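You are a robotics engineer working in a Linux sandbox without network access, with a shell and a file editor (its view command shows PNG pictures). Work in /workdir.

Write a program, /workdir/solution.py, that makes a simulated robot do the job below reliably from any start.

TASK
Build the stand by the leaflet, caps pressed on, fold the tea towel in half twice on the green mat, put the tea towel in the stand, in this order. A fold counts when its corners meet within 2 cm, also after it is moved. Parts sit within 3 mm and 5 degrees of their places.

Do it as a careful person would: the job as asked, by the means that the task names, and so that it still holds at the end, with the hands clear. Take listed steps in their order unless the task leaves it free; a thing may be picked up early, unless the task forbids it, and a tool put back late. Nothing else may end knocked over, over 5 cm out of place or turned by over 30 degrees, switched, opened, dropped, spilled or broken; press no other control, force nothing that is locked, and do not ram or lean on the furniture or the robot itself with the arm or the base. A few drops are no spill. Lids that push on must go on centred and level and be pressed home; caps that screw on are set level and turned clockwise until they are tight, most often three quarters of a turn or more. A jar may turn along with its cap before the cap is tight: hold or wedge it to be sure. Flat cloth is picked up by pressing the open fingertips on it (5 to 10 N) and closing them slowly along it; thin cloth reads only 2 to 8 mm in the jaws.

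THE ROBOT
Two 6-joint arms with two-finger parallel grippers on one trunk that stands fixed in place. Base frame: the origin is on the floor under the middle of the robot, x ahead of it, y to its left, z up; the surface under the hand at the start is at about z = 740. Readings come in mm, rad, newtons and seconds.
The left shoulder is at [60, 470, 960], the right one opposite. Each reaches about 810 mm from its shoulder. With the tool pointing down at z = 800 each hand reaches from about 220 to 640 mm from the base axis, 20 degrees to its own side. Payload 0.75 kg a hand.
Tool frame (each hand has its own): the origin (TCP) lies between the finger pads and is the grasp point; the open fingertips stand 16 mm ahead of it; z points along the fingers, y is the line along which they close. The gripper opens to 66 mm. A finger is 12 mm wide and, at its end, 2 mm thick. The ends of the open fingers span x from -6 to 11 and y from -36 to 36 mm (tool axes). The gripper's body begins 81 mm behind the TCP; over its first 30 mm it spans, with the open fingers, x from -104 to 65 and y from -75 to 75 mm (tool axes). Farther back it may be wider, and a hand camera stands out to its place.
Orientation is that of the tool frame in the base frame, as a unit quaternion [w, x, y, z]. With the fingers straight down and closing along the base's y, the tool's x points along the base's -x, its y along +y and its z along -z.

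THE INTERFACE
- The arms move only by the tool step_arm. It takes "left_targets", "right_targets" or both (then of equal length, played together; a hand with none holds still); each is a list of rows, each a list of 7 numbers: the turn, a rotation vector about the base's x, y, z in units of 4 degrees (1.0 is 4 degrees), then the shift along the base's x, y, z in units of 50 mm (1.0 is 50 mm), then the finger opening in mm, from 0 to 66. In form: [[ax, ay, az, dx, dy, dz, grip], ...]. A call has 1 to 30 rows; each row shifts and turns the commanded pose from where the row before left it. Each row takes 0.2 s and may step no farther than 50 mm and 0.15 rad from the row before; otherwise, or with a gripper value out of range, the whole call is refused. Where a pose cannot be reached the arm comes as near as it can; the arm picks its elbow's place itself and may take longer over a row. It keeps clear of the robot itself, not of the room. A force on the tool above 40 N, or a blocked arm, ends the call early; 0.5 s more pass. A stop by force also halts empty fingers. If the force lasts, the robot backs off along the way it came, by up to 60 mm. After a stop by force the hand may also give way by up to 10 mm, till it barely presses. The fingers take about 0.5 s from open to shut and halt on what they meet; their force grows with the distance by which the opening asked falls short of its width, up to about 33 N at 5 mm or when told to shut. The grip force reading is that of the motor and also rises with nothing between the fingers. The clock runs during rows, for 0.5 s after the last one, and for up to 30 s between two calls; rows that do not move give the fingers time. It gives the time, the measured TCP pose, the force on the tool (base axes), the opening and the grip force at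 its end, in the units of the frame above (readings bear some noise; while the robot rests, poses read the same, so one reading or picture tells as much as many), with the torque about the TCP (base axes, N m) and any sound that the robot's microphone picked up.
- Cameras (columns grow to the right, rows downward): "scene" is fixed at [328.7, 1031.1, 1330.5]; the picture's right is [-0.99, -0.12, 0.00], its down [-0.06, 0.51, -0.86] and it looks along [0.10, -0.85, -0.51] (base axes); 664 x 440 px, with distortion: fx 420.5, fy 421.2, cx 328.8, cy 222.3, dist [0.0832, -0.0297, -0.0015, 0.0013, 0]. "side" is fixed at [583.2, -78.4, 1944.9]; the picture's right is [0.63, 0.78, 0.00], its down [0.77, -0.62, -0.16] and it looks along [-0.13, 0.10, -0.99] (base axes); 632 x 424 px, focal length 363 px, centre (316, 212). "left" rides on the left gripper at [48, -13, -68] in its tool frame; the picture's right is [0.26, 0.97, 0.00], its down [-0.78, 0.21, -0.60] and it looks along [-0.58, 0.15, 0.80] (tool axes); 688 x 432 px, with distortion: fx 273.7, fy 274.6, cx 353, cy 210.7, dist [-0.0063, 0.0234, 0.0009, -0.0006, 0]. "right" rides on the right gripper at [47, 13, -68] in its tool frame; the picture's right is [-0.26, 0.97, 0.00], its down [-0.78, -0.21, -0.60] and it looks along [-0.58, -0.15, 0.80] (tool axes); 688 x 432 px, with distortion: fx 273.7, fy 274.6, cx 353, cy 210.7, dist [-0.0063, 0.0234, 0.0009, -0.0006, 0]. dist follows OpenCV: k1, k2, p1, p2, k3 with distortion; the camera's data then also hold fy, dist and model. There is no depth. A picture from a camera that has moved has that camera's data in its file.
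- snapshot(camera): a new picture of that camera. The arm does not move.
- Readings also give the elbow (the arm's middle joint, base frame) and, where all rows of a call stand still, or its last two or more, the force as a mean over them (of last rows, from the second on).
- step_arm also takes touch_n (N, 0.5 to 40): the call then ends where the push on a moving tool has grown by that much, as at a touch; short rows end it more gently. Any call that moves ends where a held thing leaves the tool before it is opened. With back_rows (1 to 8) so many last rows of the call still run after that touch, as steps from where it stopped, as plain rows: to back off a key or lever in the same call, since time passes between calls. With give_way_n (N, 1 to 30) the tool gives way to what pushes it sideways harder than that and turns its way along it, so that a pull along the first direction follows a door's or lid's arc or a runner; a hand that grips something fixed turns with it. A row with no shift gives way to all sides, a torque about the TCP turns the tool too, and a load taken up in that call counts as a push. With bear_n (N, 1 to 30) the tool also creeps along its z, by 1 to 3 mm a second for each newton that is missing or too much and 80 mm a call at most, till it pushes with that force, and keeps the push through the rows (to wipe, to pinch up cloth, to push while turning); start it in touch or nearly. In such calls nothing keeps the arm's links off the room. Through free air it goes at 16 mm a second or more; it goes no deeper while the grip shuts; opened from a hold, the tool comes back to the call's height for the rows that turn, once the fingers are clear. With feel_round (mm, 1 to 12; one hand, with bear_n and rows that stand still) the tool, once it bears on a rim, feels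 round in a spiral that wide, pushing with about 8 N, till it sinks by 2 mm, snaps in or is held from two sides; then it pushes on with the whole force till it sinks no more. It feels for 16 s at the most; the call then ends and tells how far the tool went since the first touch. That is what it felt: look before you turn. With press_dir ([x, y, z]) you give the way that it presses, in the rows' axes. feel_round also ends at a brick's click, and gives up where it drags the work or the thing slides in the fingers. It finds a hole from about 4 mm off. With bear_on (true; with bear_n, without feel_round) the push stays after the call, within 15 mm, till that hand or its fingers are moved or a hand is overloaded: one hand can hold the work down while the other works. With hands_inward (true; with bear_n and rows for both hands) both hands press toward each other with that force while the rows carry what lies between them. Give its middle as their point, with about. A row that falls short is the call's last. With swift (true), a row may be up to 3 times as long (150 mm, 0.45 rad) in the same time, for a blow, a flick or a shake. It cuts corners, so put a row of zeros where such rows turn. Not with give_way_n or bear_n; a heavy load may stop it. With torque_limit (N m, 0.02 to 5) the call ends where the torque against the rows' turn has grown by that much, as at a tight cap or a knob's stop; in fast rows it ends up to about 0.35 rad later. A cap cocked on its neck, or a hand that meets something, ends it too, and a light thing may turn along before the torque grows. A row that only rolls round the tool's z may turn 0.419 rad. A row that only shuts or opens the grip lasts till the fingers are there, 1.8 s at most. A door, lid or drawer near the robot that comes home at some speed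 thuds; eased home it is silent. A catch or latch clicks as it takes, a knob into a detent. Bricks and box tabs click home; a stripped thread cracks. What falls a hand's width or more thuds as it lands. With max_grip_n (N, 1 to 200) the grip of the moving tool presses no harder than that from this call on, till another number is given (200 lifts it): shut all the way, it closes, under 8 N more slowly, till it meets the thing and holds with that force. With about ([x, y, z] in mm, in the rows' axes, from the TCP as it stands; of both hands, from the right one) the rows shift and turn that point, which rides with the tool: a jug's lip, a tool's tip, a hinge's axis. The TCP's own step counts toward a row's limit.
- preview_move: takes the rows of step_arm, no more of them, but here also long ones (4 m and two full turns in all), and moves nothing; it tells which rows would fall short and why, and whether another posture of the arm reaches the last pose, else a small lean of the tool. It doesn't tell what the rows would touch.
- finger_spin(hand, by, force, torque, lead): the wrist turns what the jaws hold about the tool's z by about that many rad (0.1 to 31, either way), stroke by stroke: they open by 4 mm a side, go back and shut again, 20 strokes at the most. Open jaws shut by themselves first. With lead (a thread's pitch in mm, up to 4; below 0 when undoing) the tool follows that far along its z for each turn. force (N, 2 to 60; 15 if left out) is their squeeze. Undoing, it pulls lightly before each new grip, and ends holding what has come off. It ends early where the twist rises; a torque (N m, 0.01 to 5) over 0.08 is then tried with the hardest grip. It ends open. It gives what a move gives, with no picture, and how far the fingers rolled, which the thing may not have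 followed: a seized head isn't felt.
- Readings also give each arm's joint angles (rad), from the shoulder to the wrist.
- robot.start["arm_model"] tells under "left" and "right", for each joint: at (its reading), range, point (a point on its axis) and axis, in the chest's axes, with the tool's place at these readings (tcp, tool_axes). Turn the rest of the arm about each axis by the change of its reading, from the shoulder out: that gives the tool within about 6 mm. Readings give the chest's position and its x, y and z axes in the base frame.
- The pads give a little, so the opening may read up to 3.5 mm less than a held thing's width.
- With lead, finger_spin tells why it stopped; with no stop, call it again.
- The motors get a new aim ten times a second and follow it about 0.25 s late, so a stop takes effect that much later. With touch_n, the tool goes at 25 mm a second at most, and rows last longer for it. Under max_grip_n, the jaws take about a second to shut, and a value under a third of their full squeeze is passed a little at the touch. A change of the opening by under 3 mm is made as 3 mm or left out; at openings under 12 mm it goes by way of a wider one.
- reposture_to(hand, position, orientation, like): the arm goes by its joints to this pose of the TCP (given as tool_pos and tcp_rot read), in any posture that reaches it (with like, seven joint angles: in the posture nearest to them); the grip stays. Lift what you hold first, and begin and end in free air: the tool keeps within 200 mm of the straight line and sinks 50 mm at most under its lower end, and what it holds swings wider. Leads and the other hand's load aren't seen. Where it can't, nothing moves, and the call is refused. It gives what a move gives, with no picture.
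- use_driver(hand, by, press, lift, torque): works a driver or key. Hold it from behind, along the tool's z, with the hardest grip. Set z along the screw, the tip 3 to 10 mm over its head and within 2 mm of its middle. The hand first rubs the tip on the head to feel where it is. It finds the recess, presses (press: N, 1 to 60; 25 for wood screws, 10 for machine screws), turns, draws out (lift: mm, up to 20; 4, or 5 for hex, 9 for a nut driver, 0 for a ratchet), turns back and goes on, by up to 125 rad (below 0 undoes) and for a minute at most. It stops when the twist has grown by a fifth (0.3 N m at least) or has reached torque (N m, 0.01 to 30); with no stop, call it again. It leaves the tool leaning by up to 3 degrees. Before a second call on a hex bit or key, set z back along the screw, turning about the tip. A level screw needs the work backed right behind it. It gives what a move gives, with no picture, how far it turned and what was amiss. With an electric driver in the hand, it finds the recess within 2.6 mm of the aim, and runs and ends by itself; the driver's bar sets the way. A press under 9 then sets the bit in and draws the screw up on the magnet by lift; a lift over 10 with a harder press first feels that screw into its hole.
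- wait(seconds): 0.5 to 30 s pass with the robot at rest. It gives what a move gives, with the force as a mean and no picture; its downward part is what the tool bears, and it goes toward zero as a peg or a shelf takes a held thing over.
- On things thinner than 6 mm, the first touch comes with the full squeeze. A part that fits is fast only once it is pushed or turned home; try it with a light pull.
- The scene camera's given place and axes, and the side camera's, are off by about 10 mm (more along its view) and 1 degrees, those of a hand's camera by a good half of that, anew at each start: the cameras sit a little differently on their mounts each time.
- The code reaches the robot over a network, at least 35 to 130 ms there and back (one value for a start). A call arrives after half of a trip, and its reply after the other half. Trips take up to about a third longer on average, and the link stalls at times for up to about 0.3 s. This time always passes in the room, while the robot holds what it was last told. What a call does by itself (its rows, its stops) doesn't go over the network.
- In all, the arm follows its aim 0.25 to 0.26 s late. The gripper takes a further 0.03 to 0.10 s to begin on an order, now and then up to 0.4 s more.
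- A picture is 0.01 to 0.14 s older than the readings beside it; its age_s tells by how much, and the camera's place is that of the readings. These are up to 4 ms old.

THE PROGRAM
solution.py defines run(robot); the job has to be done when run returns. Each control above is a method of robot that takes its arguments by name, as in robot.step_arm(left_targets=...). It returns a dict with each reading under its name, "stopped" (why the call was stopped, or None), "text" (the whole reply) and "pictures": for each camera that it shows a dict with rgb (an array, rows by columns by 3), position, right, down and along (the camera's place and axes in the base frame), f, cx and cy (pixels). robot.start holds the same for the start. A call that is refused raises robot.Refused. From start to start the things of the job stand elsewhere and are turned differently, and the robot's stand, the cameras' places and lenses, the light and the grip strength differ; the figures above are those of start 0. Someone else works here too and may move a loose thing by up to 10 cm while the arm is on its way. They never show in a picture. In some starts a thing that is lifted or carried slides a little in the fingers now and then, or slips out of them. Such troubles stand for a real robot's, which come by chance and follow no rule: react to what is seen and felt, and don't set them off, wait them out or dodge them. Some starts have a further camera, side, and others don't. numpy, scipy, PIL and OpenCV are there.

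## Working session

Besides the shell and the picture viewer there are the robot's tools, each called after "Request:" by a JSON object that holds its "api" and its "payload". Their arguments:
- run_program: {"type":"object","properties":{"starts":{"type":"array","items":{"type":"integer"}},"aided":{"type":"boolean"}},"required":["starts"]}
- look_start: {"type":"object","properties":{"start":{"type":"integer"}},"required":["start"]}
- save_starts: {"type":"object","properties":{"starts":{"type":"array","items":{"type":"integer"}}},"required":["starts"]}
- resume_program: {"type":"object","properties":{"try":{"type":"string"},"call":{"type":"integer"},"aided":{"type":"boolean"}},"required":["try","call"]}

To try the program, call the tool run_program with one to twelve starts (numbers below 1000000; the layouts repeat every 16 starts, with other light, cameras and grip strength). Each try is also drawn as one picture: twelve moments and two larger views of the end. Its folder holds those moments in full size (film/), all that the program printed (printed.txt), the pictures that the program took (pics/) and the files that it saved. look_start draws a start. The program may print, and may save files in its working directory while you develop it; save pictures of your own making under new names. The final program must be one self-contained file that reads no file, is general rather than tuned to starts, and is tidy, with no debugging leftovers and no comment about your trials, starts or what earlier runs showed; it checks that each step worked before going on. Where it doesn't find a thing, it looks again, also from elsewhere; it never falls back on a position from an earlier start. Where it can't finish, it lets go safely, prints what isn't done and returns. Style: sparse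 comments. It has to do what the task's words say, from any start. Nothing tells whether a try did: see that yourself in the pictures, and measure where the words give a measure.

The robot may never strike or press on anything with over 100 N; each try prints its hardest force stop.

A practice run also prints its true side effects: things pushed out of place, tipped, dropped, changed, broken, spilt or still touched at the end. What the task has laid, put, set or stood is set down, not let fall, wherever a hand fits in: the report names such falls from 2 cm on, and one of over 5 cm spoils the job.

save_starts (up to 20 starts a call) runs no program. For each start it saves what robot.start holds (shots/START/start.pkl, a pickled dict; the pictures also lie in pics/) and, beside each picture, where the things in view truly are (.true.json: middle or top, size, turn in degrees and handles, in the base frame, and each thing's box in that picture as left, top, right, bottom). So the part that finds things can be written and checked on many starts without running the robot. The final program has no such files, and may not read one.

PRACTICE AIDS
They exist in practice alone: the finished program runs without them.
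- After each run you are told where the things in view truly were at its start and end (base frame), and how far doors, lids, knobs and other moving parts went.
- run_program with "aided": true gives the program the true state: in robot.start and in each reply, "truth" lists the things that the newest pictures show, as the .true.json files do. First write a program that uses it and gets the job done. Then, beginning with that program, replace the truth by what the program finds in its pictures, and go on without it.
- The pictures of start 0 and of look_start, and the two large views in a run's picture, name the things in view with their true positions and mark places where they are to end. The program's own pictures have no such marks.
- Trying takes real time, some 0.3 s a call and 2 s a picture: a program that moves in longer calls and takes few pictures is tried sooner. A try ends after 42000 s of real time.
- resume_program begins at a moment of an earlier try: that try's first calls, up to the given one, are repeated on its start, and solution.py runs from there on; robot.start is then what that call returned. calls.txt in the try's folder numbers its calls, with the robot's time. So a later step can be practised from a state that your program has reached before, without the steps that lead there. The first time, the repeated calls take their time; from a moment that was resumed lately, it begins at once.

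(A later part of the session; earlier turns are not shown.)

Request:
{"api": "run_program", "payload": {"starts": [258,259,260,261,262,263,264,265,266,267,268,269], "aided": true}}

```text
start 258: the program ran to its end; ended at 2229 s after 1314 calls; force stops 0; side effects: none; picture: runs/144_start258/film.png
truly, at the start (base frame, mm): stand middle [503.0, -452.0, 779.0], turned -92.0 degrees; long slat middle [317.0, 219.0, 754.0], turned 80.0 degrees; long slat middle [376.0, 346.0, 754.0], turned -91.0 degrees; long slat middle [419.0, 346.0, 754.0], turned -91.0 degrees; long slat middle [461.0, 345.0, 754.0], turned -91.0 degrees; short slat middle [505.0, 384.0, 754.0], turned -91.0 degrees; short slat middle [548.0, 384.0, 754.0], turned -91.0 degrees; short slat middle [628.0, 419.0, 754.0], turned -96.0 degrees; short slat middle [716.0, 313.0, 745.0], turned 92.0 degrees; price board middle [503.0, -452.0, 778.0], turned -92.0 degrees; dowel cap middle [547.0, 194.0, 758.0], turned 164.0 degrees; dowel cap middle [609.0, 207.0, 758.0], turned 115.0 degrees; tea towel middle [490.0, -91.0, 741.0], its own corners [[287.0, 60.0, 741.0], [418.0, -320.0, 741.0], [683.0, -239.0, 745.0], [553.0, 140.0, 741.0]], 100% lying open; green mat top [485.0, -70.0, 740.0], turned -90.0 degrees; stand top [503.0, -452.0, 752.0], turned -92.0 degrees
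truly, at the end (base frame, mm): stand middle [490.0, -451.0, 779.0], turned -91.0 degrees; long slat middle [493.0, -350.0, 757.0], turned -1.0 degrees; long slat middle [488.0, -550.0, 757.0], turned 179.0 degrees; long slat middle [490.0, -551.0, 779.0], turned 179.0 degrees; long slat middle [493.0, -351.0, 779.0], turned 179.0 degrees; short slat middle [621.0, -452.0, 768.0], turned -91.0 degrees; short slat middle [361.0, -448.0, 768.0], turned -91.0 degrees; short slat middle [620.0, -453.0, 790.0], turned -91.0 degrees; short slat middle [360.0, -449.0, 790.0], turned 89.0 degrees; price board middle [620.0, -453.0, 822.0], turned -91.0 degrees; dowel cap middle [359.0, -548.0, 806.0], turned 73.0 degrees; dowel cap middle [362.0, -348.0, 806.0], turned 56.0 degrees; tea towel middle [497.0, -460.0, 758.0], its own corners [[401.0, -394.0, 753.0], [406.0, -402.0, 763.0], [405.0, -390.0, 756.0], [405.0, -400.0, 755.0]], 26% lying open; green mat top [485.0, -70.0, 740.0], turned -90.0 degrees; stand top [490.0, -451.0, 752.0], turned -91.0 degrees; slat board middle [483.0, 345.0, 744.0], turned -91.0 degrees

start 259: the program ran to its end; ended at 1776 s after 1032 calls; force stops 0; side effects: none; picture: runs/144_start259/film.png
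truly, at the start (base frame, mm): stand middle [405.0, -316.0, 779.0], turned -94.0 degrees; long slat middle [285.0, 445.0, 754.0], turned -90.0 degrees; long slat middle [328.0, 445.0, 754.0], turned -90.0 degrees; long slat middle [371.0, 445.0, 754.0], turned -90.0 degrees; long slat middle [413.0, 445.0, 754.0], turned -90.0 degrees; short slat middle [456.0, 485.0, 754.0], turned -90.0 degrees; short slat middle [499.0, 485.0, 754.0], turned -90.0 degrees; short slat middle [542.0, 485.0, 754.0], turned -90.0 degrees; short slat middle [621.0, 513.0, 751.0], turned -103.0 degrees; price board middle [405.0, -316.0, 778.0], turned -94.0 degrees; dowel cap middle [459.0, 288.0, 758.0], turned 162.0 degrees; dowel cap middle [674.0, 352.0, 749.0], turned -136.0 degrees; tea towel middle [377.0, 69.0, 740.0], its own corners [[295.0, 304.0, 760.0], [210.0, -77.0, 705.0], [453.0, -162.0, 741.0], [559.0, 224.0, 741.0]], 100% lying open; green mat top [435.0, 30.0, 740.0], turned -90.0 degrees; stand top [405.0, -316.0, 752.0], turned -94.0 degrees; slat board middle [435.0, 445.0, 744.0], turned -90.0 degrees
truly, at the end (base frame, mm): stand middle [396.0, -317.0, 779.0], turned -93.0 degrees; long slat middle [392.0, -416.0, 757.0], turned 178.0 degrees; long slat middle [401.0, -216.0, 757.0], turned 177.0 degrees; long slat middle [392.0, -417.0, 779.0], turned 177.0 degrees; long slat middle [401.0, -217.0, 779.0], turned 178.0 degrees; short slat middle [527.0, -323.0, 768.0], turned -93.0 degrees; short slat middle [266.0, -311.0, 768.0], turned -93.0 degrees; short slat middle [526.0, -322.0, 790.0], turned -92.0 degrees; short slat middle [265.0, -311.0, 790.0], turned 87.0 degrees; price board middle [526.0, -322.0, 822.0], turned -92.0 degrees; dowel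 cap middle [262.0, -411.0, 806.0], turned 88.0 degrees; dowel cap middle [271.0, -211.0, 806.0], turned 168.0 degrees; tea towel middle [401.0, -326.0, 758.0], its own corners [[311.0, -249.0, 753.0], [320.0, -260.0, 764.0], [314.0, -256.0, 758.0], [319.0, -248.0, 755.0]], 26% lying open; green mat top [435.0, 30.0, 740.0], turned -90.0 degrees; stand top [396.0, -317.0, 752.0], turned -93.0 degrees; slat board middle [435.0, 445.0, 744.0], turned -90.0 degrees

start 260: the program ran to its end; ended at 1742 s after 1044 calls; force stops 0; side effects: none; picture: runs/144_start260/film.png
truly, at the start (base frame, mm): stand middle [430.0, -313.0, 779.0], turned -94.0 degrees; long slat middle [283.0, 462.0, 754.0], turned -87.0 degrees; long slat middle [326.0, 464.0, 754.0], turned -87.0 degrees; long slat middle [368.0, 467.0, 754.0], turned -87.0 degrees; long slat middle [411.0, 469.0, 754.0], turned -87.0 degrees; short slat middle [452.0, 511.0, 754.0], turned -87.0 degrees; short slat middle [494.0, 514.0, 754.0], turned -87.0 degrees; short slat middle [537.0, 516.0, 754.0], turned -87.0 degrees; short slat middle [580.0, 518.0, 754.0], turned -87.0 degrees; price board middle [430.0, -313.0, 778.0], turned -94.0 degrees; dowel cap middle [518.0, 356.0, 758.0], turned 86.0 degrees; dowel cap middle [741.0, 383.0, 749.0], turned -113.0 degrees; tea towel middle [420.0, 69.0, 741.0], its own corners [[259.0, 263.0, 741.0], [296.0, -135.0, 741.0], [572.0, -121.0, 741.0], [535.0, 279.0, 741.0]], 100% lying open; green mat top [435.0, 30.0, 740.0], turned -90.0 degrees; stand top [430.0, -313.0, 752.0], turned -94.0 degrees; slat board middle [433.0, 470.0, 744.0], turned -87.0 degrees
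truly, at the end (base frame, mm): stand middle [430.0, -317.0, 779.0], turned -93.0 degrees; long slat middle [425.0, -416.0, 757.0], turned 177.0 degrees; long slat middle [436.0, -217.0, 757.0], turned 177.0 degrees; long slat middle [425.0, -418.0, 779.0], turned 177.0 degrees; long slat middle [435.0, -217.0, 779.0], turned 177.0 degrees; short slat middle [560.0, -324.0, 768.0], turned -93.0 degrees; short slat middle [300.0, -311.0, 768.0], turned -93.0 degrees; short slat middle [559.0, -324.0, 790.0], turned -93.0 degrees; short slat middle [299.0, -310.0, 790.0], turned -93.0 degrees; price board middle [559.0, -324.0, 822.0], turned -93.0 degrees; dowel cap middle [295.0, -410.0, 806.0], turned 1.0 degrees; dowel cap middle [305.0, -211.0, 806.0], turned -175.0 degrees; tea towel middle [438.0, -325.0, 759.0], its own corners [[349.0, -252.0, 753.0], [353.0, -252.0, 766.0], [348.0, -250.0, 759.0], [358.0, -261.0, 755.0]], 25% lying open; green mat top [435.0, 30.0, 740.0], turned -90.0 degrees; stand top [430.0, -317.0, 752.0], turned -93.0 degrees; slat board middle [433.0, 470.0, 744.0], turned -87.0 degrees

start 261: the program ran to its end; ended at 1785 s after 1024 calls; force stops 0; side effects: none; picture: runs/144_start261/film.png
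truly, at the start (base frame, mm): stand middle [500.0, -488.0, 779.0], turned -97.0 degrees; long slat middle [338.0, 315.0, 754.0], turned -89.0 degrees; long slat middle [380.0, 316.0, 754.0], turned -89.0 degrees; long slat middle [423.0, 316.0, 754.0], turned -89.0 degrees; long slat middle [466.0, 317.0, 754.0], turned -89.0 degrees; short slat middle [508.0, 357.0, 754.0], turned -89.0 degrees; short slat middle [551.0, 358.0, 754.0], turned -89.0 degrees; short slat middle [594.0, 358.0, 754.0], turned -89.0 degrees; short slat middle [723.0, 323.0, 751.0], turned 159.0 degrees; price board middle [500.0, -488.0, 778.0], turned -97.0 degrees; dowel cap middle [534.0, 192.0, 758.0], turned -89.0 degrees; dowel cap middle [708.0, 175.0, 749.0], turned 138.0 degrees; tea towel middle [446.0, -78.0, 741.0], its own corners [[371.0, 160.0, 753.0], [257.0, -220.0, 727.0], [515.0, -311.0, 741.0], [633.0, 72.0, 741.0]], 100% lying open; green mat top [485.0, -120.0, 740.0], turned -90.0 degrees; stand top [500.0, -488.0, 752.0], turned -97.0 degrees; slat board middle [488.0, 317.0, 744.0], turned -89.0 degrees
truly, at the end (base frame, mm): stand middle [494.0, -489.0, 779.0], turned -97.0 degrees; long slat middle [482.0, -588.0, 757.0], turned 173.0 degrees; long slat middle [506.0, -389.0, 757.0], turned 173.0 degrees; long slat middle [483.0, -588.0, 779.0], turned 173.0 degrees; long slat middle [506.0, -389.0, 779.0], turned 173.0 degrees; short slat middle [622.0, -504.0, 768.0], turned -97.0 degrees; short slat middle [364.0, -474.0, 768.0], turned -97.0 degrees; short slat middle [623.0, -503.0, 790.0], turned -97.0 degrees; short slat middle [364.0, -474.0, 790.0], turned 83.0 degrees; price board middle [622.0, -504.0, 822.0], turned -97.0 degrees; dowel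 cap middle [353.0, -573.0, 806.0], turned 175.0 degrees; dowel cap middle [376.0, -374.0, 806.0], turned 72.0 degrees; tea towel middle [393.0, -119.0, 745.0], its own corners [[446.0, -14.0, 741.0], [451.0, -40.0, 750.0], [465.0, -24.0, 745.0], [454.0, -17.0, 742.0]], 26% lying open; green mat top [485.0, -120.0, 740.0], turned -90.0 degrees; stand top [494.0, -489.0, 752.0], turned -97.0 degrees; slat board middle [488.0, 317.0, 744.0], turned -89.0 degrees
Stopped at matching the corners: the left arm cannot reach [471. -51. 758.]. Not done: matching the corners, putting the towel in the stand, laying the towel flat, matching the corners again, final.

start 262: the program ran to its end; ended at 2062 s after 1243 calls; force stops 0; side effects: none; picture: runs/144_start262/film.png
truly, at the start (base frame, mm): stand middle [431.0, -323.0, 779.0], turned -76.0 degrees; long slat middle [296.0, 456.0, 754.0], turned -89.0 degrees; long slat middle [339.0, 457.0, 754.0], turned -89.0 degrees; long slat middle [382.0, 378.0, 754.0], turned 90.0 degrees; long slat middle [424.0, 458.0, 754.0], turned -89.0 degrees; short slat middle [467.0, 499.0, 754.0], turned -89.0 degrees; short slat middle [513.0, 545.0, 754.0], turned 90.0 degrees; short slat middle [552.0, 500.0, 754.0], turned -89.0 degrees; short slat middle [674.0, 524.0, 745.0], turned 80.0 degrees; price board middle [431.0, -323.0, 778.0], turned -76.0 degrees; dowel cap middle [503.0, 283.0, 751.0], turned 13.0 degrees; dowel cap middle [606.0, 349.0, 758.0], turned -93.0 degrees; tea towel middle [361.0, 25.0, 740.0], its own corners [[247.0, 251.0, 741.0], [213.0, -147.0, 708.0], [467.0, -194.0, 741.0], [520.0, 204.0, 741.0]], 100% lying open; green mat top [435.0, 30.0, 740.0], turned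 -90.0 degrees; stand top [431.0, -323.0, 752.0], turned -76.0 degrees
truly, at the end (base frame, mm): stand middle [423.0, -324.0, 779.0], turned -74.0 degrees; long slat middle [450.0, -421.0, 757.0], turned -164.0 degrees; long slat middle [397.0, -227.0, 757.0], turned -165.0 degrees; long slat middle [449.0, -422.0, 779.0], turned 16.0 degrees; long slat middle [397.0, -227.0, 779.0], turned -164.0 degrees; short slat middle [549.0, -290.0, 768.0], turned -74.0 degrees; short slat middle [298.0, -358.0, 768.0], turned 105.0 degrees; short slat middle [549.0, -290.0, 790.0], turned -74.0 degrees; short slat middle [297.0, -359.0, 790.0], turned 106.0 degrees; price board middle [548.0, -290.0, 822.0], turned -75.0 degrees; dowel cap middle [324.0, -456.0, 806.0], turned 27.0 degrees; dowel cap middle [271.0, -263.0, 806.0], turned -152.0 degrees; tea towel middle [430.0, -321.0, 758.0], its own corners [[322.0, -299.0, 753.0], [325.0, -293.0, 767.0], [314.0, -301.0, 768.0], [328.0, -304.0, 755.0]], 28% lying open; green mat top [435.0, 30.0, 740.0], turned -90.0 degrees; stand top [423.0, -324.0, 752.0], turned -74.0 degrees; slat board middle [446.0, 459.0, 744.0], turned -89.0 degrees

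start 263: the program ran to its end; ended at 1622 s after 1004 calls; force stops 0; side effects: none; picture: runs/144_start263/film.png
truly, at the start (base frame, mm): stand middle [449.0, -460.0, 779.0], turned -70.0 degrees; long slat middle [282.0, 308.0, 754.0], turned -89.0 degrees; long slat middle [325.0, 309.0, 754.0], turned -89.0 degrees; long slat middle [368.0, 309.0, 754.0], turned -89.0 degrees; long slat middle [411.0, 310.0, 754.0], turned -89.0 degrees; short slat middle [453.0, 350.0, 754.0], turned -89.0 degrees; short slat middle [496.0, 351.0, 754.0], turned -89.0 degrees; short slat middle [539.0, 351.0, 754.0], turned -89.0 degrees; short slat middle [745.0, 324.0, 745.0], turned -96.0 degrees; price board middle [449.0, -460.0, 778.0], turned -70.0 degrees; dowel cap middle [508.0, 181.0, 758.0], turned -2.0 degrees; dowel cap middle [688.0, 157.0, 749.0], turned 123.0 degrees; tea towel middle [411.0, -118.0, 741.0], its own corners [[320.0, 117.0, 741.0], [229.0, -273.0, 741.0], [496.0, -346.0, 741.0], [588.0, 44.0, 741.0]], 100% lying open; green mat top [435.0, -120.0, 740.0], turned -90.0 degrees; stand top [449.0, -460.0, 752.0], turned -70.0 degrees; slat board middle [432.0, 310.0, 744.0], turned -89.0 degrees
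truly, at the end (base frame, mm): stand middle [440.0, -460.0, 779.0], turned -67.0 degrees; long slat middle [479.0, -552.0, 757.0], turned -157.0 degrees; long slat middle [401.0, -368.0, 757.0], turned -157.0 degrees; long slat middle [479.0, -553.0, 779.0], turned -157.0 degrees; long slat middle [401.0, -368.0, 779.0], turned -157.0 degrees; short slat middle [559.0, -409.0, 768.0], turned 113.0 degrees; short slat middle [320.0, -511.0, 768.0], turned 113.0 degrees; short slat middle [559.0, -410.0, 790.0], turned 113.0 degrees; short slat middle [319.0, -511.0, 790.0], turned 113.0 degrees; price board middle [559.0, -410.0, 822.0], turned -67.0 degrees; dowel cap middle [359.0, -603.0, 806.0], turned -108.0 degrees; dowel cap middle [281.0, -419.0, 806.0], turned 50.0 degrees; tea towel middle [450.0, -466.0, 758.0], its own corners [[331.0, -442.0, 753.0], [342.0, -445.0, 766.0], [339.0, -441.0, 758.0], [345.0, -442.0, 755.0]], 26% lying open; green mat top [435.0, -120.0, 740.0], turned -90.0 degrees; stand top [440.0, -460.0, 752.0], turned -67.0 degrees; slat board middle [432.0, 310.0, 744.0], turned -89.0 degrees

start 264: the program ran to its end; ended at 2108 s after 1314 calls; force stops 0; side effects: none; picture: runs/144_start264/film.png
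truly, at the start (base frame, mm): stand middle [429.0, -386.0, 779.0], turned -69.0 degrees; long slat middle [285.0, 395.0, 754.0], turned -90.0 degrees; long slat middle [328.0, 395.0, 754.0], turned -90.0 degrees; long slat middle [731.0, 380.0, 745.0], turned 57.0 degrees; long slat middle [413.0, 395.0, 754.0], turned -90.0 degrees; short slat middle [456.0, 435.0, 754.0], turned -90.0 degrees; short slat middle [500.0, 463.0, 754.0], turned -95.0 degrees; short slat middle [542.0, 435.0, 754.0], turned -90.0 degrees; short slat middle [585.0, 435.0, 754.0], turned -90.0 degrees; price board middle [429.0, -386.0, 778.0], turned -69.0 degrees; dowel cap middle [480.0, 270.0, 758.0], turned -90.0 degrees; dowel cap middle [523.0, 274.0, 758.0], turned 10.0 degrees; tea towel middle [408.0, -51.0, 741.0], its own corners [[208.0, 103.0, 737.0], [332.0, -279.0, 741.0], [599.0, -202.0, 741.0], [474.0, 179.0, 741.0]], 100% lying open; green mat top [435.0, -20.0, 740.0], turned -90.0 degrees; stand top [429.0, -386.0, 752.0], turned -69.0 degrees; slat board middle [435.0, 395.0, 744.0], turned -90.0 degrees
truly, at the end (base frame, mm): stand middle [422.0, -386.0, 779.0], turned -70.0 degrees; long slat middle [456.0, -480.0, 757.0], turned -160.0 degrees; long slat middle [388.0, -292.0, 757.0], turned -160.0 degrees; long slat middle [388.0, -291.0, 779.0], turned -160.0 degrees; long slat middle [457.0, -480.0, 779.0], turned -160.0 degrees; short slat middle [544.0, -342.0, 768.0], turned -70.0 degrees; short slat middle [300.0, -430.0, 768.0], turned -70.0 degrees; short slat middle [544.0, -343.0, 790.0], turned -70.0 degrees; short slat middle [299.0, -430.0, 790.0], turned -70.0 degrees; price board middle [544.0, -343.0, 822.0], turned -70.0 degrees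; dowel cap middle [334.0, -525.0, 806.0], turned 173.0 degrees; dowel cap middle [266.0, -337.0, 806.0], turned -51.0 degrees; tea towel middle [426.0, -388.0, 757.0], its own corners [[316.0, -357.0, 753.0], [323.0, -349.0, 766.0], [316.0, -347.0, 758.0], [318.0, -357.0, 755.0]], 26% lying open; green mat top [435.0, -20.0, 740.0], turned -90.0 degrees; stand top [422.0, -386.0, 752.0], turned -70.0 degrees; slat board middle [435.0, 395.0, 744.0], turned -90.0 degrees

start 265: the program ran to its end; ended at 1831 s after 1069 calls; force stops 0; side effects: none; picture: runs/144_start265/film.png
truly, at the start (base frame, mm): stand middle [501.0, -383.0, 779.0], turned -77.0 degrees; long slat middle [338.0, 394.0, 754.0], turned -93.0 degrees; long slat middle [381.0, 392.0, 754.0], turned -93.0 degrees; long slat middle [423.0, 390.0, 754.0], turned -93.0 degrees; long slat middle [466.0, 388.0, 754.0], turned -93.0 degrees; short slat middle [511.0, 426.0, 754.0], turned -93.0 degrees; short slat middle [754.0, 363.0, 745.0], turned 103.0 degrees; short slat middle [596.0, 421.0, 754.0], turned -93.0 degrees; short slat middle [639.0, 419.0, 754.0], turned -93.0 degrees; price board middle [501.0, -383.0, 778.0], turned -77.0 degrees; dowel cap middle [548.0, 357.0, 758.0], turned 177.0 degrees; dowel cap middle [642.0, 241.0, 758.0], turned -170.0 degrees; tea towel middle [525.0, -4.0, 741.0], its own corners [[364.0, 190.0, 741.0], [401.0, -208.0, 741.0], [677.0, -194.0, 741.0], [640.0, 206.0, 741.0]], 100% lying open; green mat top [485.0, -20.0, 740.0], turned -90.0 degrees; stand top [501.0, -383.0, 752.0], turned -77.0 degrees
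truly, at the end (base frame, mm): stand middle [483.0, -377.0, 779.0], turned -73.0 degrees; long slat middle [513.0, -473.0, 757.0], turned -163.0 degrees; long slat middle [454.0, -281.0, 757.0], turned -163.0 degrees; long slat middle [512.0, -473.0, 779.0], turned -163.0 degrees; long slat middle [454.0, -282.0, 779.0], turned -163.0 degrees; short slat middle [606.0, -339.0, 768.0], turned -73.0 degrees; short slat middle [359.0, -415.0, 790.0], turned 107.0 degrees; short slat middle [358.0, -414.0, 768.0], turned -73.0 degrees; short slat middle [607.0, -340.0, 790.0], turned -73.0 degrees; price board middle [608.0, -340.0, 822.0], turned -73.0 degrees; dowel cap middle [329.0, -320.0, 806.0], turned 115.0 degrees; dowel cap middle [388.0, -511.0, 806.0], turned 101.0 degrees; tea towel middle [495.0, -380.0, 758.0], its own corners [[390.0, -348.0, 753.0], [389.0, -348.0, 763.0], [388.0, -349.0, 756.0], [394.0, -357.0, 755.0]], 26% lying open; green mat top [485.0, -20.0, 740.0], turned -90.0 degrees; stand top [483.0, -377.0, 752.0], turned -73.0 degrees; slat board middle [488.0, 387.0, 744.0], turned -93.0 degrees

start 266: the program ran to its end; ended at 1747 s after 1038 calls; force stops 0; side effects: none; picture: runs/144_start266/film.png
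truly, at the start (base frame, mm): stand middle [441.0, -409.0, 779.0], turned -89.0 degrees; long slat middle [285.0, 395.0, 754.0], turned -90.0 degrees; long slat middle [328.0, 395.0, 754.0], turned -90.0 degrees; long slat middle [371.0, 395.0, 754.0], turned -90.0 degrees; long slat middle [413.0, 395.0, 754.0], turned -90.0 degrees; short slat middle [456.0, 435.0, 754.0], turned -90.0 degrees; short slat middle [499.0, 435.0, 754.0], turned -90.0 degrees; short slat middle [630.0, 238.0, 753.0], turned -7.0 degrees; short slat middle [728.0, 476.0, 745.0], turned -80.0 degrees; price board middle [441.0, -409.0, 778.0], turned -89.0 degrees; dowel cap middle [480.0, 270.0, 758.0], turned -90.0 degrees; dowel cap middle [655.0, 333.0, 749.0], turned 128.0 degrees; tea towel middle [415.0, -22.0, 741.0], its own corners [[251.0, 170.0, 741.0], [294.0, -228.0, 741.0], [570.0, -210.0, 741.0], [528.0, 189.0, 741.0]], 100% lying open; green mat top [435.0, -20.0, 740.0], turned -90.0 degrees; stand top [441.0, -409.0, 752.0], turned -89.0 degrees; slat board middle [435.0, 395.0, 744.0], turned -90.0 degrees
truly, at the end (base frame, mm): stand middle [433.0, -409.0, 779.0], turned -88.0 degrees; long slat middle [437.0, -509.0, 757.0], turned -178.0 degrees; long slat middle [431.0, -309.0, 757.0], turned -178.0 degrees; long slat middle [437.0, -509.0, 779.0], turned -178.0 degrees; long slat middle [431.0, -308.0, 779.0], turned -178.0 degrees; short slat middle [564.0, -406.0, 768.0], turned -88.0 degrees; short slat middle [303.0, -413.0, 768.0], turned -88.0 degrees; short slat middle [303.0, -413.0, 790.0], turned -88.0 degrees; short slat middle [563.0, -406.0, 790.0], turned -88.0 degrees; price board middle [563.0, -406.0, 822.0], turned -88.0 degrees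; dowel cap middle [306.0, -512.0, 808.0], turned 173.0 degrees; dowel cap middle [301.0, -312.0, 806.0], turned 56.0 degrees; tea towel middle [447.0, -414.0, 758.0], its own corners [[346.0, -360.0, 753.0], [350.0, -351.0, 764.0], [346.0, -348.0, 756.0], [358.0, -364.0, 755.0]], 26% lying open; green mat top [435.0, -20.0, 740.0], turned -90.0 degrees; stand top [433.0, -409.0, 752.0], turned -88.0 degrees; slat board middle [435.0, 395.0, 744.0], turned -90.0 degrees

start 267: the program ran to its end; ended at 2649 s after 1633 calls; force stops 1, the hardest at 49 N; side effects: none; picture: runs/144_start267/film.png
truly, at the start (base frame, mm): stand middle [446.0, -311.0, 779.0], turned -92.0 degrees; long slat middle [307.0, 431.0, 754.0], turned -80.0 degrees; long slat middle [349.0, 439.0, 754.0], turned -80.0 degrees; long slat middle [391.0, 447.0, 754.0], turned -80.0 degrees; long slat middle [433.0, 454.0, 754.0], turned -80.0 degrees; short slat middle [468.0, 502.0, 754.0], turned -80.0 degrees; short slat middle [510.0, 509.0, 754.0], turned -80.0 degrees; short slat middle [552.0, 517.0, 754.0], turned -80.0 degrees; short slat middle [639.0, 469.0, 751.0], turned -72.0 degrees; price board middle [446.0, -311.0, 778.0], turned -92.0 degrees; dowel cap middle [578.0, 361.0, 758.0], turned 63.0 degrees; dowel cap middle [614.0, 301.0, 749.0], turned -111.0 degrees; tea towel middle [456.0, 2.0, 741.0], its own corners [[274.0, 176.0, 741.0], [357.0, -210.0, 762.0], [628.0, -169.0, 741.0], [547.0, 223.0, 741.0]], 100% lying open; green mat top [435.0, 30.0, 740.0], turned -90.0 degrees; stand top [446.0, -311.0, 752.0], turned -92.0 degrees
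truly, at the end (base frame, mm): stand middle [431.0, -311.0, 779.0], turned -89.0 degrees; long slat middle [434.0, -411.0, 757.0], turned -179.0 degrees; long slat middle [429.0, -212.0, 779.0], turned -179.0 degrees; long slat middle [430.0, -211.0, 757.0], turned -179.0 degrees; long slat middle [434.0, -411.0, 779.0], turned -179.0 degrees; short slat middle [561.0, -309.0, 768.0], turned -89.0 degrees; short slat middle [301.0, -313.0, 768.0], turned -89.0 degrees; short slat middle [561.0, -309.0, 790.0], turned -89.0 degrees; short slat middle [300.0, -314.0, 790.0], turned -89.0 degrees; price board middle [561.0, -309.0, 822.0], turned -89.0 degrees; dowel cap middle [299.0, -214.0, 806.0], turned -4.0 degrees; dowel cap middle [303.0, -414.0, 806.0], turned 154.0 degrees; tea towel middle [437.0, -321.0, 758.0], its own corners [[345.0, -258.0, 753.0], [350.0, -261.0, 763.0], [344.0, -257.0, 756.0], [349.0, -261.0, 755.0]], 26% lying open; green mat top [435.0, 30.0, 740.0], turned -90.0 degrees; stand top [431.0, -311.0, 752.0], turned -89.0 degrees; slat board middle [455.0, 458.0, 744.0], turned -80.0 degrees

start 268: the program ran to its end; ended at 1778 s after 1062 calls; force stops 0; side effects: none; picture: runs/144_start268/film.png
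truly, at the start (base frame, mm): stand middle [481.0, -457.0, 779.0], turned -79.0 degrees; long slat middle [315.0, 302.0, 745.0], turned 96.0 degrees; long slat middle [391.0, 348.0, 754.0], turned -82.0 degrees; long slat middle [434.0, 354.0, 754.0], turned -82.0 degrees; long slat middle [476.0, 360.0, 754.0], turned -82.0 degrees; short slat middle [513.0, 406.0, 754.0], turned -82.0 degrees; short slat middle [555.0, 412.0, 754.0], turned -82.0 degrees; short slat middle [597.0, 418.0, 754.0], turned -82.0 degrees; short slat middle [680.0, 393.0, 751.0], turned -69.0 degrees; price board middle [481.0, -457.0, 778.0], turned -79.0 degrees; dowel cap middle [575.0, 238.0, 758.0], turned -51.0 degrees; dowel cap middle [651.0, 239.0, 758.0], turned 46.0 degrees; tea towel middle [481.0, -37.0, 741.0], its own corners [[408.0, 201.0, 757.0], [288.0, -178.0, 741.0], [550.0, -270.0, 741.0], [668.0, 111.0, 741.0]], 100% lying open; green mat top [485.0, -70.0, 740.0], turned -90.0 degrees; stand top [481.0, -457.0, 752.0], turned -79.0 degrees
truly, at the end (base frame, mm): stand middle [474.0, -461.0, 779.0], turned -76.0 degrees; long slat middle [451.0, -363.0, 757.0], turned 14.0 degrees; long slat middle [499.0, -558.0, 757.0], turned -166.0 degrees; long slat middle [498.0, -559.0, 779.0], turned -166.0 degrees; long slat middle [451.0, -364.0, 779.0], turned -167.0 degrees; short slat middle [601.0, -430.0, 768.0], turned -76.0 degrees; short slat middle [347.0, -491.0, 768.0], turned 104.0 degrees; short slat middle [600.0, -430.0, 790.0], turned -76.0 degrees; short slat middle [347.0, -492.0, 790.0], turned 104.0 degrees; price board middle [599.0, -430.0, 822.0], turned -76.0 degrees; dowel cap middle [372.0, -589.0, 806.0], turned -155.0 degrees;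 dowel cap middle [324.0, -395.0, 806.0], turned -22.0 degrees; tea towel middle [482.0, -465.0, 758.0], its own corners [[373.0, -425.0, 753.0], [381.0, -422.0, 764.0], [379.0, -415.0, 757.0], [381.0, -430.0, 755.0]], 26% lying open; green mat top [485.0, -70.0, 740.0], turned -90.0 degrees; stand top [474.0, -461.0, 752.0], turned -76.0 degrees; slat board middle [497.0, 363.0, 744.0], turned -82.0 degrees

start 269: the program ran to its end; ended at 2082 s after 1274 calls; force stops 1, the hardest at 60 N; side effects: none; picture: runs/144_start269/film.png
truly, at the start (base frame, mm): stand middle [410.0, -343.0, 779.0], turned -89.0 degrees; long slat middle [281.0, 477.0, 754.0], turned -93.0 degrees; long slat middle [324.0, 475.0, 754.0], turned -93.0 degrees; long slat middle [367.0, 472.0, 754.0], turned -93.0 degrees; long slat middle [409.0, 470.0, 754.0], turned -93.0 degrees; short slat middle [746.0, 437.0, 745.0], turned 68.0 degrees; short slat middle [497.0, 506.0, 754.0], turned -93.0 degrees; short slat middle [539.0, 504.0, 754.0], turned -93.0 degrees; short slat middle [582.0, 502.0, 754.0], turned -93.0 degrees; price board middle [410.0, -343.0, 778.0], turned -89.0 degrees; dowel cap middle [452.0, 323.0, 758.0], turned -36.0 degrees; dowel cap middle [568.0, 324.0, 758.0], turned 119.0 degrees; tea towel middle [412.0, -16.0, 741.0], its own corners [[233.0, 162.0, 741.0], [308.0, -231.0, 742.0], [582.0, -190.0, 741.0], [507.0, 205.0, 741.0]], 100% lying open; green mat top [435.0, 30.0, 740.0], turned -90.0 degrees; stand top [410.0, -343.0, 752.0], turned -89.0 degrees
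truly, at the end (base frame, mm): stand middle [394.0, -350.0, 779.0], turned -87.0 degrees; long slat middle [400.0, -449.0, 757.0], turned -177.0 degrees; long slat middle [390.0, -249.0, 757.0], turned -177.0 degrees; long slat middle [399.0, -450.0, 779.0], turned -177.0 degrees; long slat middle [390.0, -249.0, 779.0], turned -177.0 degrees; short slat middle [264.0, -355.0, 790.0], turned -87.0 degrees; short slat middle [524.0, -344.0, 768.0], turned -87.0 degrees; short slat middle [264.0, -355.0, 768.0], turned -87.0 degrees; short slat middle [524.0, -343.0, 790.0], turned -87.0 degrees; price board middle [524.0, -343.0, 822.0], turned -87.0 degrees; dowel cap middle [269.0, -455.0, 806.0], turned -126.0 degrees; dowel cap middle [260.0, -256.0, 806.0], turned 68.0 degrees; tea towel middle [404.0, -355.0, 759.0], its own corners [[319.0, -289.0, 753.0], [312.0, -288.0, 762.0], [308.0, -286.0, 755.0], [324.0, -288.0, 755.0]], 25% lying open; green mat top [435.0, 30.0, 740.0], turned -90.0 degrees; stand top [394.0, -350.0, 752.0], turned -87.0 degrees; slat board middle [431.0, 469.0, 744.0], turned -93.0 degrees
```

```bash
cd /workdir/dev && python3 t103.py laid1,done,jogged,stowed,final ../runs/144_start2* 2>&1 | tail -70; ./lg.sh "TROUBLE|STOP|SOUND" 144 | cut -c1-200 | head -40
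```

```text
258 |L   2  -1 R  14   9 |s   2  11  -8 e  -1  -6 -10 z 9 w19:43 |s   1  10  -0 e  -0  -3  -8 z12 w14:41 |s  -9   2 -11 e  -5  -9 -20 z13 w26:41 |s  -6   4  -8 e  -4  -4  -5 z10 w14:43
259 |L   1  -7 R   7  -2 |s   3   3  -7 e  -7  -5 -31 z19 w37:41 |s   4   3  -2 e  -3   1  -7 z11 w13:41 |s  -2 -10 -14 e -11  -7 -24 z11 w30:41 |s   2  -7 -10 e  -8  -3 -10 z11 w18:41
260 |L   2  -7 R   8  -1 |s   0   9   0 e  -2   1 -21 z12 w24:41 |s  -1   7  -1 e  -1   6  -2 z 6 w11:43 |s  -9   1  -1 e -10  -1 -16 z 9 w18:41 |s  -8   2   0 e -10   1  -4 z13 w15:32
261 |L   6  -2 R  21   6 |s   8  18   2 e  -4 -11 -26 z 8 w27:41 | | |
262 |L   5  -8 R  15  -2 |s  -1   5 -13 e  -2  -1 -26 z24 w38:41 |s  -6   3   6 e   5  20   6 z12 w21:31 |s  -6   2   1 e  -2   4 -12 z13 w18:41 |s  -7   1   4 e  -4   8  -5 z14 w19:32
263 |L   0  -4 R   8   5 |s  -2   5 -13 e  -4 -11 -16 z 7 w21:41 |s  -0   6  -0 e  -4  -6  -8 z10 w13:41 |s  -7  -4  -9 e -13 -11 -19 z10 w23:41 |s  -5  -2  -7 e -13  -8  -9 z13 w17:41
264 |L   4  -3 R  16   7 |s   3  11  -3 e  -2 -11 -19 z11 w22:41 |s   3  12   2 e  -1  -4  -8 z11 w14:41 |s  -0  -1 -13 e  -5  -8 -18 z11 w25:41 |s  -0  10   6 e  -2  -2  -9 z13 w17:41
265 |L   0  -5 R   8  -1 |s  -1  -0  -0 e  -3 -10 -29 z10 w31:41 |s  -2  -2  -1 e  -2   1  -9 z10 w13:41 |s -11   0   1 e  -7  -0 -13 z10 w17:41 |s -10  -0   0 e  -1   2   1 z10 w13:42
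266 |L   3  -5 R  12   1 |s   4  11   4 e  -7  -7 -25 z11 w28:41 |s   3  10   4 e   0   7   3 z 9 w13:31 |s  -2  14  10 e -12  -3 -12 z10 w18:32 |s  -4  12   9 e -12   0  -4 z11 w20:32
267 |L   4 -11 R   9  -4 |s   5   7  -0 e  -5  -4 -25 z11 w27:41 |s   2   3  -2 e  -1   4  -8 z 9 w14:43 |s  -3   0  -5 e  -7  -2 -21 z10 w24:41 |s  -2   1  -2 e  -5   1  -6 z10 w12:41
268 |L   1  -2 R  15   7 |s   1   7  -3 e  -2 -10 -21 z11 w24:41 |s   3   9  -1 e  -2  -4  -7 z12 w14:41 |s  -7   6   1 e -10 -12 -17 z12 w21:41 |s  -6   9   2 e  -7  -8  -8 z11 w15:32
269 |L   7  -3 R  13   4 |s  10  15   5 e  -0  -2 -23 z10 w25:41 |s   9  15   7 e   2  11   5 z12 w20:31 |s   1   3  -1 e  -4  10  -4 z12 w17:43 |s   1   3   1 e  -5  11   7 z 9 w16:32
== 144_start258
   STOP stopped in row 5 (right hand): the held thing left the tool; the commanded pose is now the measured one []
TROUBLE 492 a move was stopped: stopped in row 5 (right hand): the held thing left the tool; the commanded pose is now the measured one | add fetch_and_mount mount check_stand look travel move move_to
   STOP stopped in row 3 (right hand): it sank and bears again, or is held from two sides; the commanded pose is now the measured one []
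   SOUND 946 heard: snap
   STOP stopped in row 3 (right hand): it sank and bears again, or is held from two sides; the commanded pose is now the measured one []
   SOUND 1014 heard: snap
   STOP stopped in row 9 (left hand): the held thing left the tool; the commanded pose is now the measured one []
   STOP stopped in row 1 (left hand): the held thing left the tool; the commanded pose is now the measured one []
   STOP stopped in row 1 (right hand): the held thing left the tool; the commanded pose is now the measured one []
== 144_start259
   SOUND 654 heard: snap
   STOP stopped in row 3 (right hand): it sank and bears again, or is held from two sides; the commanded pose is now the measured one []
   SOUND 725 heard: snap
   STOP stopped in row 1 (left hand): the held thing left the tool; the commanded pose is now the measured one []
== 144_start260
TROUBLE 349 the left hand missed a long slat | add fetch_and_mount pass_slat hand_over take
   SOUND 656 heard: snap
   STOP stopped in row 3 (right hand): it sank and bears again, or is held from two sides; the commanded pose is now the measured one []
   SOUND 726 heard: snap
   STOP stopped in row 1 (left hand): the held thing left the tool; the commanded pose is now the measured one []
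   STOP stopped in row 1 (left hand): the held thing left the tool; the commanded pose is now the measured one []
== 144_start261
   SOUND 699 heard: snap
   STOP stopped in row 3 (right hand): it sank and bears again, or is held from two sides; the commanded pose is now the measured one []
   SOUND 768 heard: snap
   STOP stopped in row 1 (left hand): the held thing left the tool; the commanded pose is now the measured one []
TROUBLE 955 the left arm cannot reach [470. -55. 758.] | match_corners even_out jog drag move_together follow
TROUBLE 971 the left arm cannot reach [470. -53. 758.] | match_corners even_out jog drag move_together follow
TROUBLE 985 the left arm cannot reach [469. -52. 758.] | match_corners even_out jog drag move_together follow
TROUBLE 997 the left arm cannot reach [469. -51. 758.] | match_corners even_out jog drag move_together follow
TROUBLE 1009 the left arm cannot reach [471. -51. 758.] | match_corners even_out jog drag move_together follow
TROUBLE 1021 the left arm cannot reach [471. -51. 758.] | match_corners even_out jog drag move_together follow
== 144_start262
TROUBLE 650 the left hand missed a short slat | add fetch_and_mount pass_slat hand_over take
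   SOUND 824 heard: snap
   STOP stopped in row 3 (right hand): it sank and bears again, or is held from two sides; the commanded pose is now the measured one []
   SOUND 878 heard: snap
   STOP stopped in row 3 (right hand): it sank and bears again, or is held from two sides; the commanded pose is now the measured one []
   STOP stopped in row 1 (left hand): the held thing left the tool; the commanded pose is now the measured one []
```

```bash
cd /workdir/dev && ./lg.sh "TROUBLE|STOP.*force|SOUND" 144 | sed -n '/start263/,$p' | cut -c1-190; python3 t116.py 144 | tail -30; grep -nE "CAP|STUB" ../runs/144_start266/log.txt | cut -c1-200
```

```text
== 144_start263
   SOUND 621 heard: snap
   SOUND 664 heard: snap
   STOP stopped in row 3 (right hand): it sank and bears again, or is held from two sides; the commanded pose is now the measured one []
   STOP stopped in row 9 (right hand): the held thing left the tool; the commanded pose is now the measured one []
== 144_start264
   SOUND 661 heard: thud
   STOP stopped in row 4 (right hand): the held thing left the tool; the commanded pose is now the measured one []
TROUBLE 662 a move was stopped: stopped in row 4 (right hand): the held thing left the tool; the commanded pose is now the measured one | add fetch_and_mount lay_on_swap put travel move move
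   SOUND 932 heard: snap
   STOP stopped in row 3 (right hand): it sank and bears again, or is held from two sides; the commanded pose is now the measured one []
   SOUND 990 heard: snap
   STOP stopped in row 3 (right hand): it sank and bears again, or is held from two sides; the commanded pose is now the measured one []
   STOP stopped in row 9 (left hand): the held thing left the tool; the commanded pose is now the measured one []
   STOP stopped in row 9 (left hand): the held thing left the tool; the commanded pose is now the measured one []
   STOP stopped in row 9 (right hand): the held thing left the tool; the commanded pose is now the measured one []
== 144_start265
TROUBLE 166 the right hand missed a long slat | add fetch_and_mount take_to_mount take
   SOUND 630 heard: snap
   STOP stopped in row 3 (right hand): it sank and bears again, or is held from two sides; the commanded pose is now the measured one []
   STOP stopped in row 3 (right hand): it sank and bears again, or is held from two sides; the commanded pose is now the measured one []
   SOUND 710 heard: snap
   STOP stopped in row 9 (left hand): the held thing left the tool; the commanded pose is now the measured one []
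   STOP stopped in row 9 (left hand): the held thing left the tool; the commanded pose is now the measured one []
   STOP stopped in row 9 (left hand): the held thing left the tool; the commanded pose is now the measured one []
   STOP stopped in row 3 (right hand): the held thing left the tool; the commanded pose is now the measured one []
== 144_start266
   STOP stopped in row 3 (right hand): it sank and bears again, or is held from two sides; the commanded pose is now the measured one []
   SOUND 644 heard: snap
   SOUND 699 heard: snap
   STOP stopped in row 3 (right hand): it sank and bears again, or is held from two sides; the commanded pose is now the measured one []
   STOP stopped in row 1 (left hand): the held thing left the tool; the commanded pose is now the measured one []
   STOP stopped in row 9 (left hand): the held thing left the tool; the commanded pose is now the measured one []
   STOP stopped in row 1 (right hand): the held thing left the tool; the commanded pose is now the measured one []
== 144_start267
   STOP stopped in row 8 (left hand): the held thing left the tool; the commanded pose is now the measured one []
TROUBLE 176 a move was stopped: stopped in row 8 (left hand): the held thing left the tool; the commanded pose is now the measured one | add fetch_and_mount pass_slat hand_over lay_on_swap p
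   SOUND 237 heard: thud
   STOP stopped in row 12 (right hand): the held thing left the tool; the commanded pose is now the measured one []
TROUBLE 238 a move was stopped: stopped in row 12 (right hand): the held thing left the tool; the commanded pose is now the measured one | add fetch_and_mount mount check_stand look travel m
   STOP stopped in row 2 (left hand): the force on the tool passed its limit at 49 N (the readings are from after the stop); the commanded pose is now the measured one []
   STOP stopped in row 5 (right hand): the held thing left the tool; the commanded pose is now the measured one []
TROUBLE 443 a move was stopped: stopped in row 5 (right hand): the held thing left the tool; the commanded pose is now the measured one | add fetch_and_mount mount check_stand look travel mo
TROUBLE 674 a long slat is not where it was | add fetch_and_mount pass_slat measure
TROUBLE 761 no long slat was found | add fetch_and_mount pass_slat
TROUBLE 849 no long slat was found | add fetch_and_mount pass_slat
TROUBLE 935 no long slat was found | add fetch_and_mount pass_slat
   SOUND 1225 heard: snap
   SOUND 1270 heard: snap
   STOP stopped in row 3 (right hand): it sank and bears again, or is held from two sides; the commanded pose is now the measured one []
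   STOP stopped in row 1 (left hand): the held thing left the tool; the commanded pose is now the measured one []
   STOP stopped in row 1 (left hand): the held thing left the tool; the commanded pose is now the measured one []
   STOP stopped in row 9 (right hand): the held thing left the tool; the commanded pose is now the measured one []
== 144_start268
   STOP stopped in row 8 (left hand): the held thing left the tool; the commanded pose is now the measured one []
TROUBLE 197 a move was stopped: stopped in row 8 (left hand): the held thing left the tool; the commanded pose is now the measured one | add fetch_and_mount pass_slat hand_over lay_on_swap p
   SOUND 703 heard: snap
   SOUND 765 heard: snap
   STOP stopped in row 9 (left hand): the held thing left the tool; the commanded pose is now the measured one []
   STOP stopped in row 9 (right hand): the held thing left the tool; the commanded pose is now the measured one []
== 144_start269
   STOP stopped in row 11 (left hand): the held thing left the tool; the commanded pose is now the measured one []
TROUBLE 324 a move was stopped: stopped in row 11 (left hand): the held thing left the tool; the commanded pose is now the measured one | add fetch_and_mount pass_slat hand_over lay_on_swap 
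   STOP stopped in row 1 (left hand): the force on the tool passed its limit at 60 N (the readings are from after the stop); the commanded pose is now the measured one []
TROUBLE 379 the left hand missed a tipped short slat | add fetch_and_mount pass_slat hand_over take
TROUBLE 441 a short slat is not where it was | add fetch_and_mount take_to_mount measure
   STOP stopped in row 3 (right hand): it sank and bears again, or is held from two sides; the commanded pose is now the measured one []
   SOUND 893 heard: snap
   SOUND 955 heard: snap
   STOP stopped in row 9 (right hand): the held thing left the tool; the commanded pose is now the measured one []
144 258 at 325,-19 z748 w 22.6 x -0.8 y  1.8 z 13.3 | in  0.7  0.5 | t  3.4    1.7   0.1 -10.6 
144 258 at 325,-16 z747 w 22.6 x -1.2 y  1.0 z 13.9 | in  0.7  0.6 | t  3.6    2.0   1.3 -10.7 
144 259 at 274, 15 z748 w 22.4 x -4.4 y -0.5 z 11.9 | in  0.1 -0.3 | t  7.6    1.6   0.5 -11.4 SNAP
144 259 at 275, 15 z749 w 22.4 x -1.2 y  1.0 z 13.7 | in  0.2 -0.2 | t 17.9    0.8   0.8  -7.9 
144 260 at 280, 12 z747 w 22.5 x -0.3 y  1.1 z 14.7 | in -0.1 -0.2 | t  3.3    0.9   0.4 -10.7 SNAP
144 260 at 280, 14 z747 w 22.3 x -0.8 y -0.0 z 13.8 | in -0.8 -0.1 | t 17.8    0.4   0.0  -8.8 
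144 261 at 321,-29 z749 w 22.4 x -0.9 y -0.3 z 14.4 | in  0.7 -0.1 | t  3.7    2.0  -0.1 -10.3 SNAP
144 261 at 325,-33 z749 w 22.4 x -2.0 y -0.6 z 12.5 | in  0.2 -0.1 | t 17.8    1.8  -0.1 -10.0 
144 262 at 277,  5 z749 w 22.4 x -3.4 y  0.2 z 13.3 | in -0.2  0.6 | t  3.2    0.4   0.3  -9.7 SNAP
144 262 at 272, 10 z749 w 22.4 x -2.2 y  1.5 z 12.7 | in -0.0  0.6 | t  3.2    0.3   0.5 -10.0 SNAP
144 263 at 275,-34 z749 w 22.6 x -2.0 y -1.0 z 13.8 | in -1.7  0.7 | t 17.5    0.6  -0.0  -7.3 
144 263 at 276,-37 z748 w 22.4 x -1.5 y -1.4 z 14.2 | in  0.2  0.1 | t  3.8    1.4   0.6 -10.1 SNAP
144 264 at 287, -3 z750 w 22.3 x -2.5 y -0.3 z 14.0 | in  1.0  0.1 | t  3.2    2.4  -0.3 -10.1 SNAP
144 264 at 284, -5 z750 w 22.5 x -2.9 y -0.0 z 12.9 | in -0.8  1.1 | t  2.9   -0.2   0.5  -6.4 SNAP
144 265 at 323, -2 z749 w 22.4 x -1.5 y -0.6 z 13.4 | in  0.6 -0.1 | t  9.4    2.7   0.1 -12.1 SNAP
144 265 at 323, -5 z749 w 22.4 x -2.3 y -0.9 z 13.7 | in  0.9  0.2 | t 17.3   -2.0   1.3  -0.5 
144 265 at 323, -5 z749 w 22.4 x -2.3 y -0.9 z 13.7 | in  0.9  0.2 | t  3.5    1.5   1.2 -10.2 
144 266 at 280, -1 z748 w 22.4 x -3.1 y -0.0 z 13.5 | in  0.1 -0.0 | t  4.4    1.5  -0.3  -9.4 
144 266 at 278, -5 z750 w 22.4 x -0.8 y -1.3 z 13.3 | in  0.3  0.3 | t  3.5    1.7   1.1 -10.1 SNAP
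144 267 at 276, 10 z750 w 22.4 x -1.8 y -0.7 z 14.4 | in -0.2  0.2 | t 18.0   -0.9  -5.9  -7.4 
144 267 at 275, 13 z749 w 22.4 x -2.7 y -0.9 z 14.0 | in  0.5 -0.3 | t  8.7    0.9   0.9  -9.6 SNAP
144 268 at 326,-19 z749 w 22.4 x -3.0 y  1.5 z 13.0 | in -1.4  0.7 | t 17.5    0.7  -0.9  -8.4 
144 268 at 322,-18 z749 w 22.4 x -0.8 y -0.5 z 12.8 | in  0.1  0.2 | t 17.8    1.6   0.1  -7.8 
144 269 at 283, 15 z749 w 22.5 x -2.2 y -0.5 z 13.1 | in -0.3 -0.5 | t 16.4   -0.2  -8.1  -9.4 
144 269 at 283, 15 z749 w 22.5 x -2.2 y -0.5 z 13.1 | in -0.1 -0.6 | t  5.8    2.1  -0.3  -9.3 
144 269 at 282, 14 z750 w 22.5 x -1.9 y -0.5 z 13.1 | in  0.6 -0.0 | t 17.7    0.6   0.6  -8.8 
356:CAP [482.26 271.78 758.2 ] [0. 0. 1.] 0.97
361:CAP [280.51  -1.05 748.3 ] [0. 0. 1.] 0.93
364:STUB [-0.2  0.5  0. ] 0.92 in hand [ 0.1  -0.01  0.01] 0.98
369:CAPSUNK 4.4 [ 1.51 -0.29 -9.41] 22.4 stopped in row 3 (right hand): it sank and bears again, or is held from two sides; the commanded pose is now the measured one
377:CAP [ 312.45 -508.93  807.5 ] [0. 0. 1.] 0.94
378:CAPPED [0.75 0.94 1.95] 0.94
386:CAP [656.78 335.8  749.2 ] [0. 0. 1.] 0.96
393:CAP [278.68  -5.4  749.67] [0. 0. 1.] 0.94
398:STUB [-0.8 -0.8  0. ] 0.95 in hand [0.29 0.27 0.02] 0.97
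405:CAPSUNK 3.5 [  1.69   1.14 -10.06] 22.4 stopped in row 3 (right hand): it sank and bears again, or is held from two sides; the commanded pose is now the measured one
412:CAP [ 310.2  -308.66  805.55] [0. 0. 1.] 0.94
413:CAPPED [ 2.22  1.95 -0.15] 0.94
```

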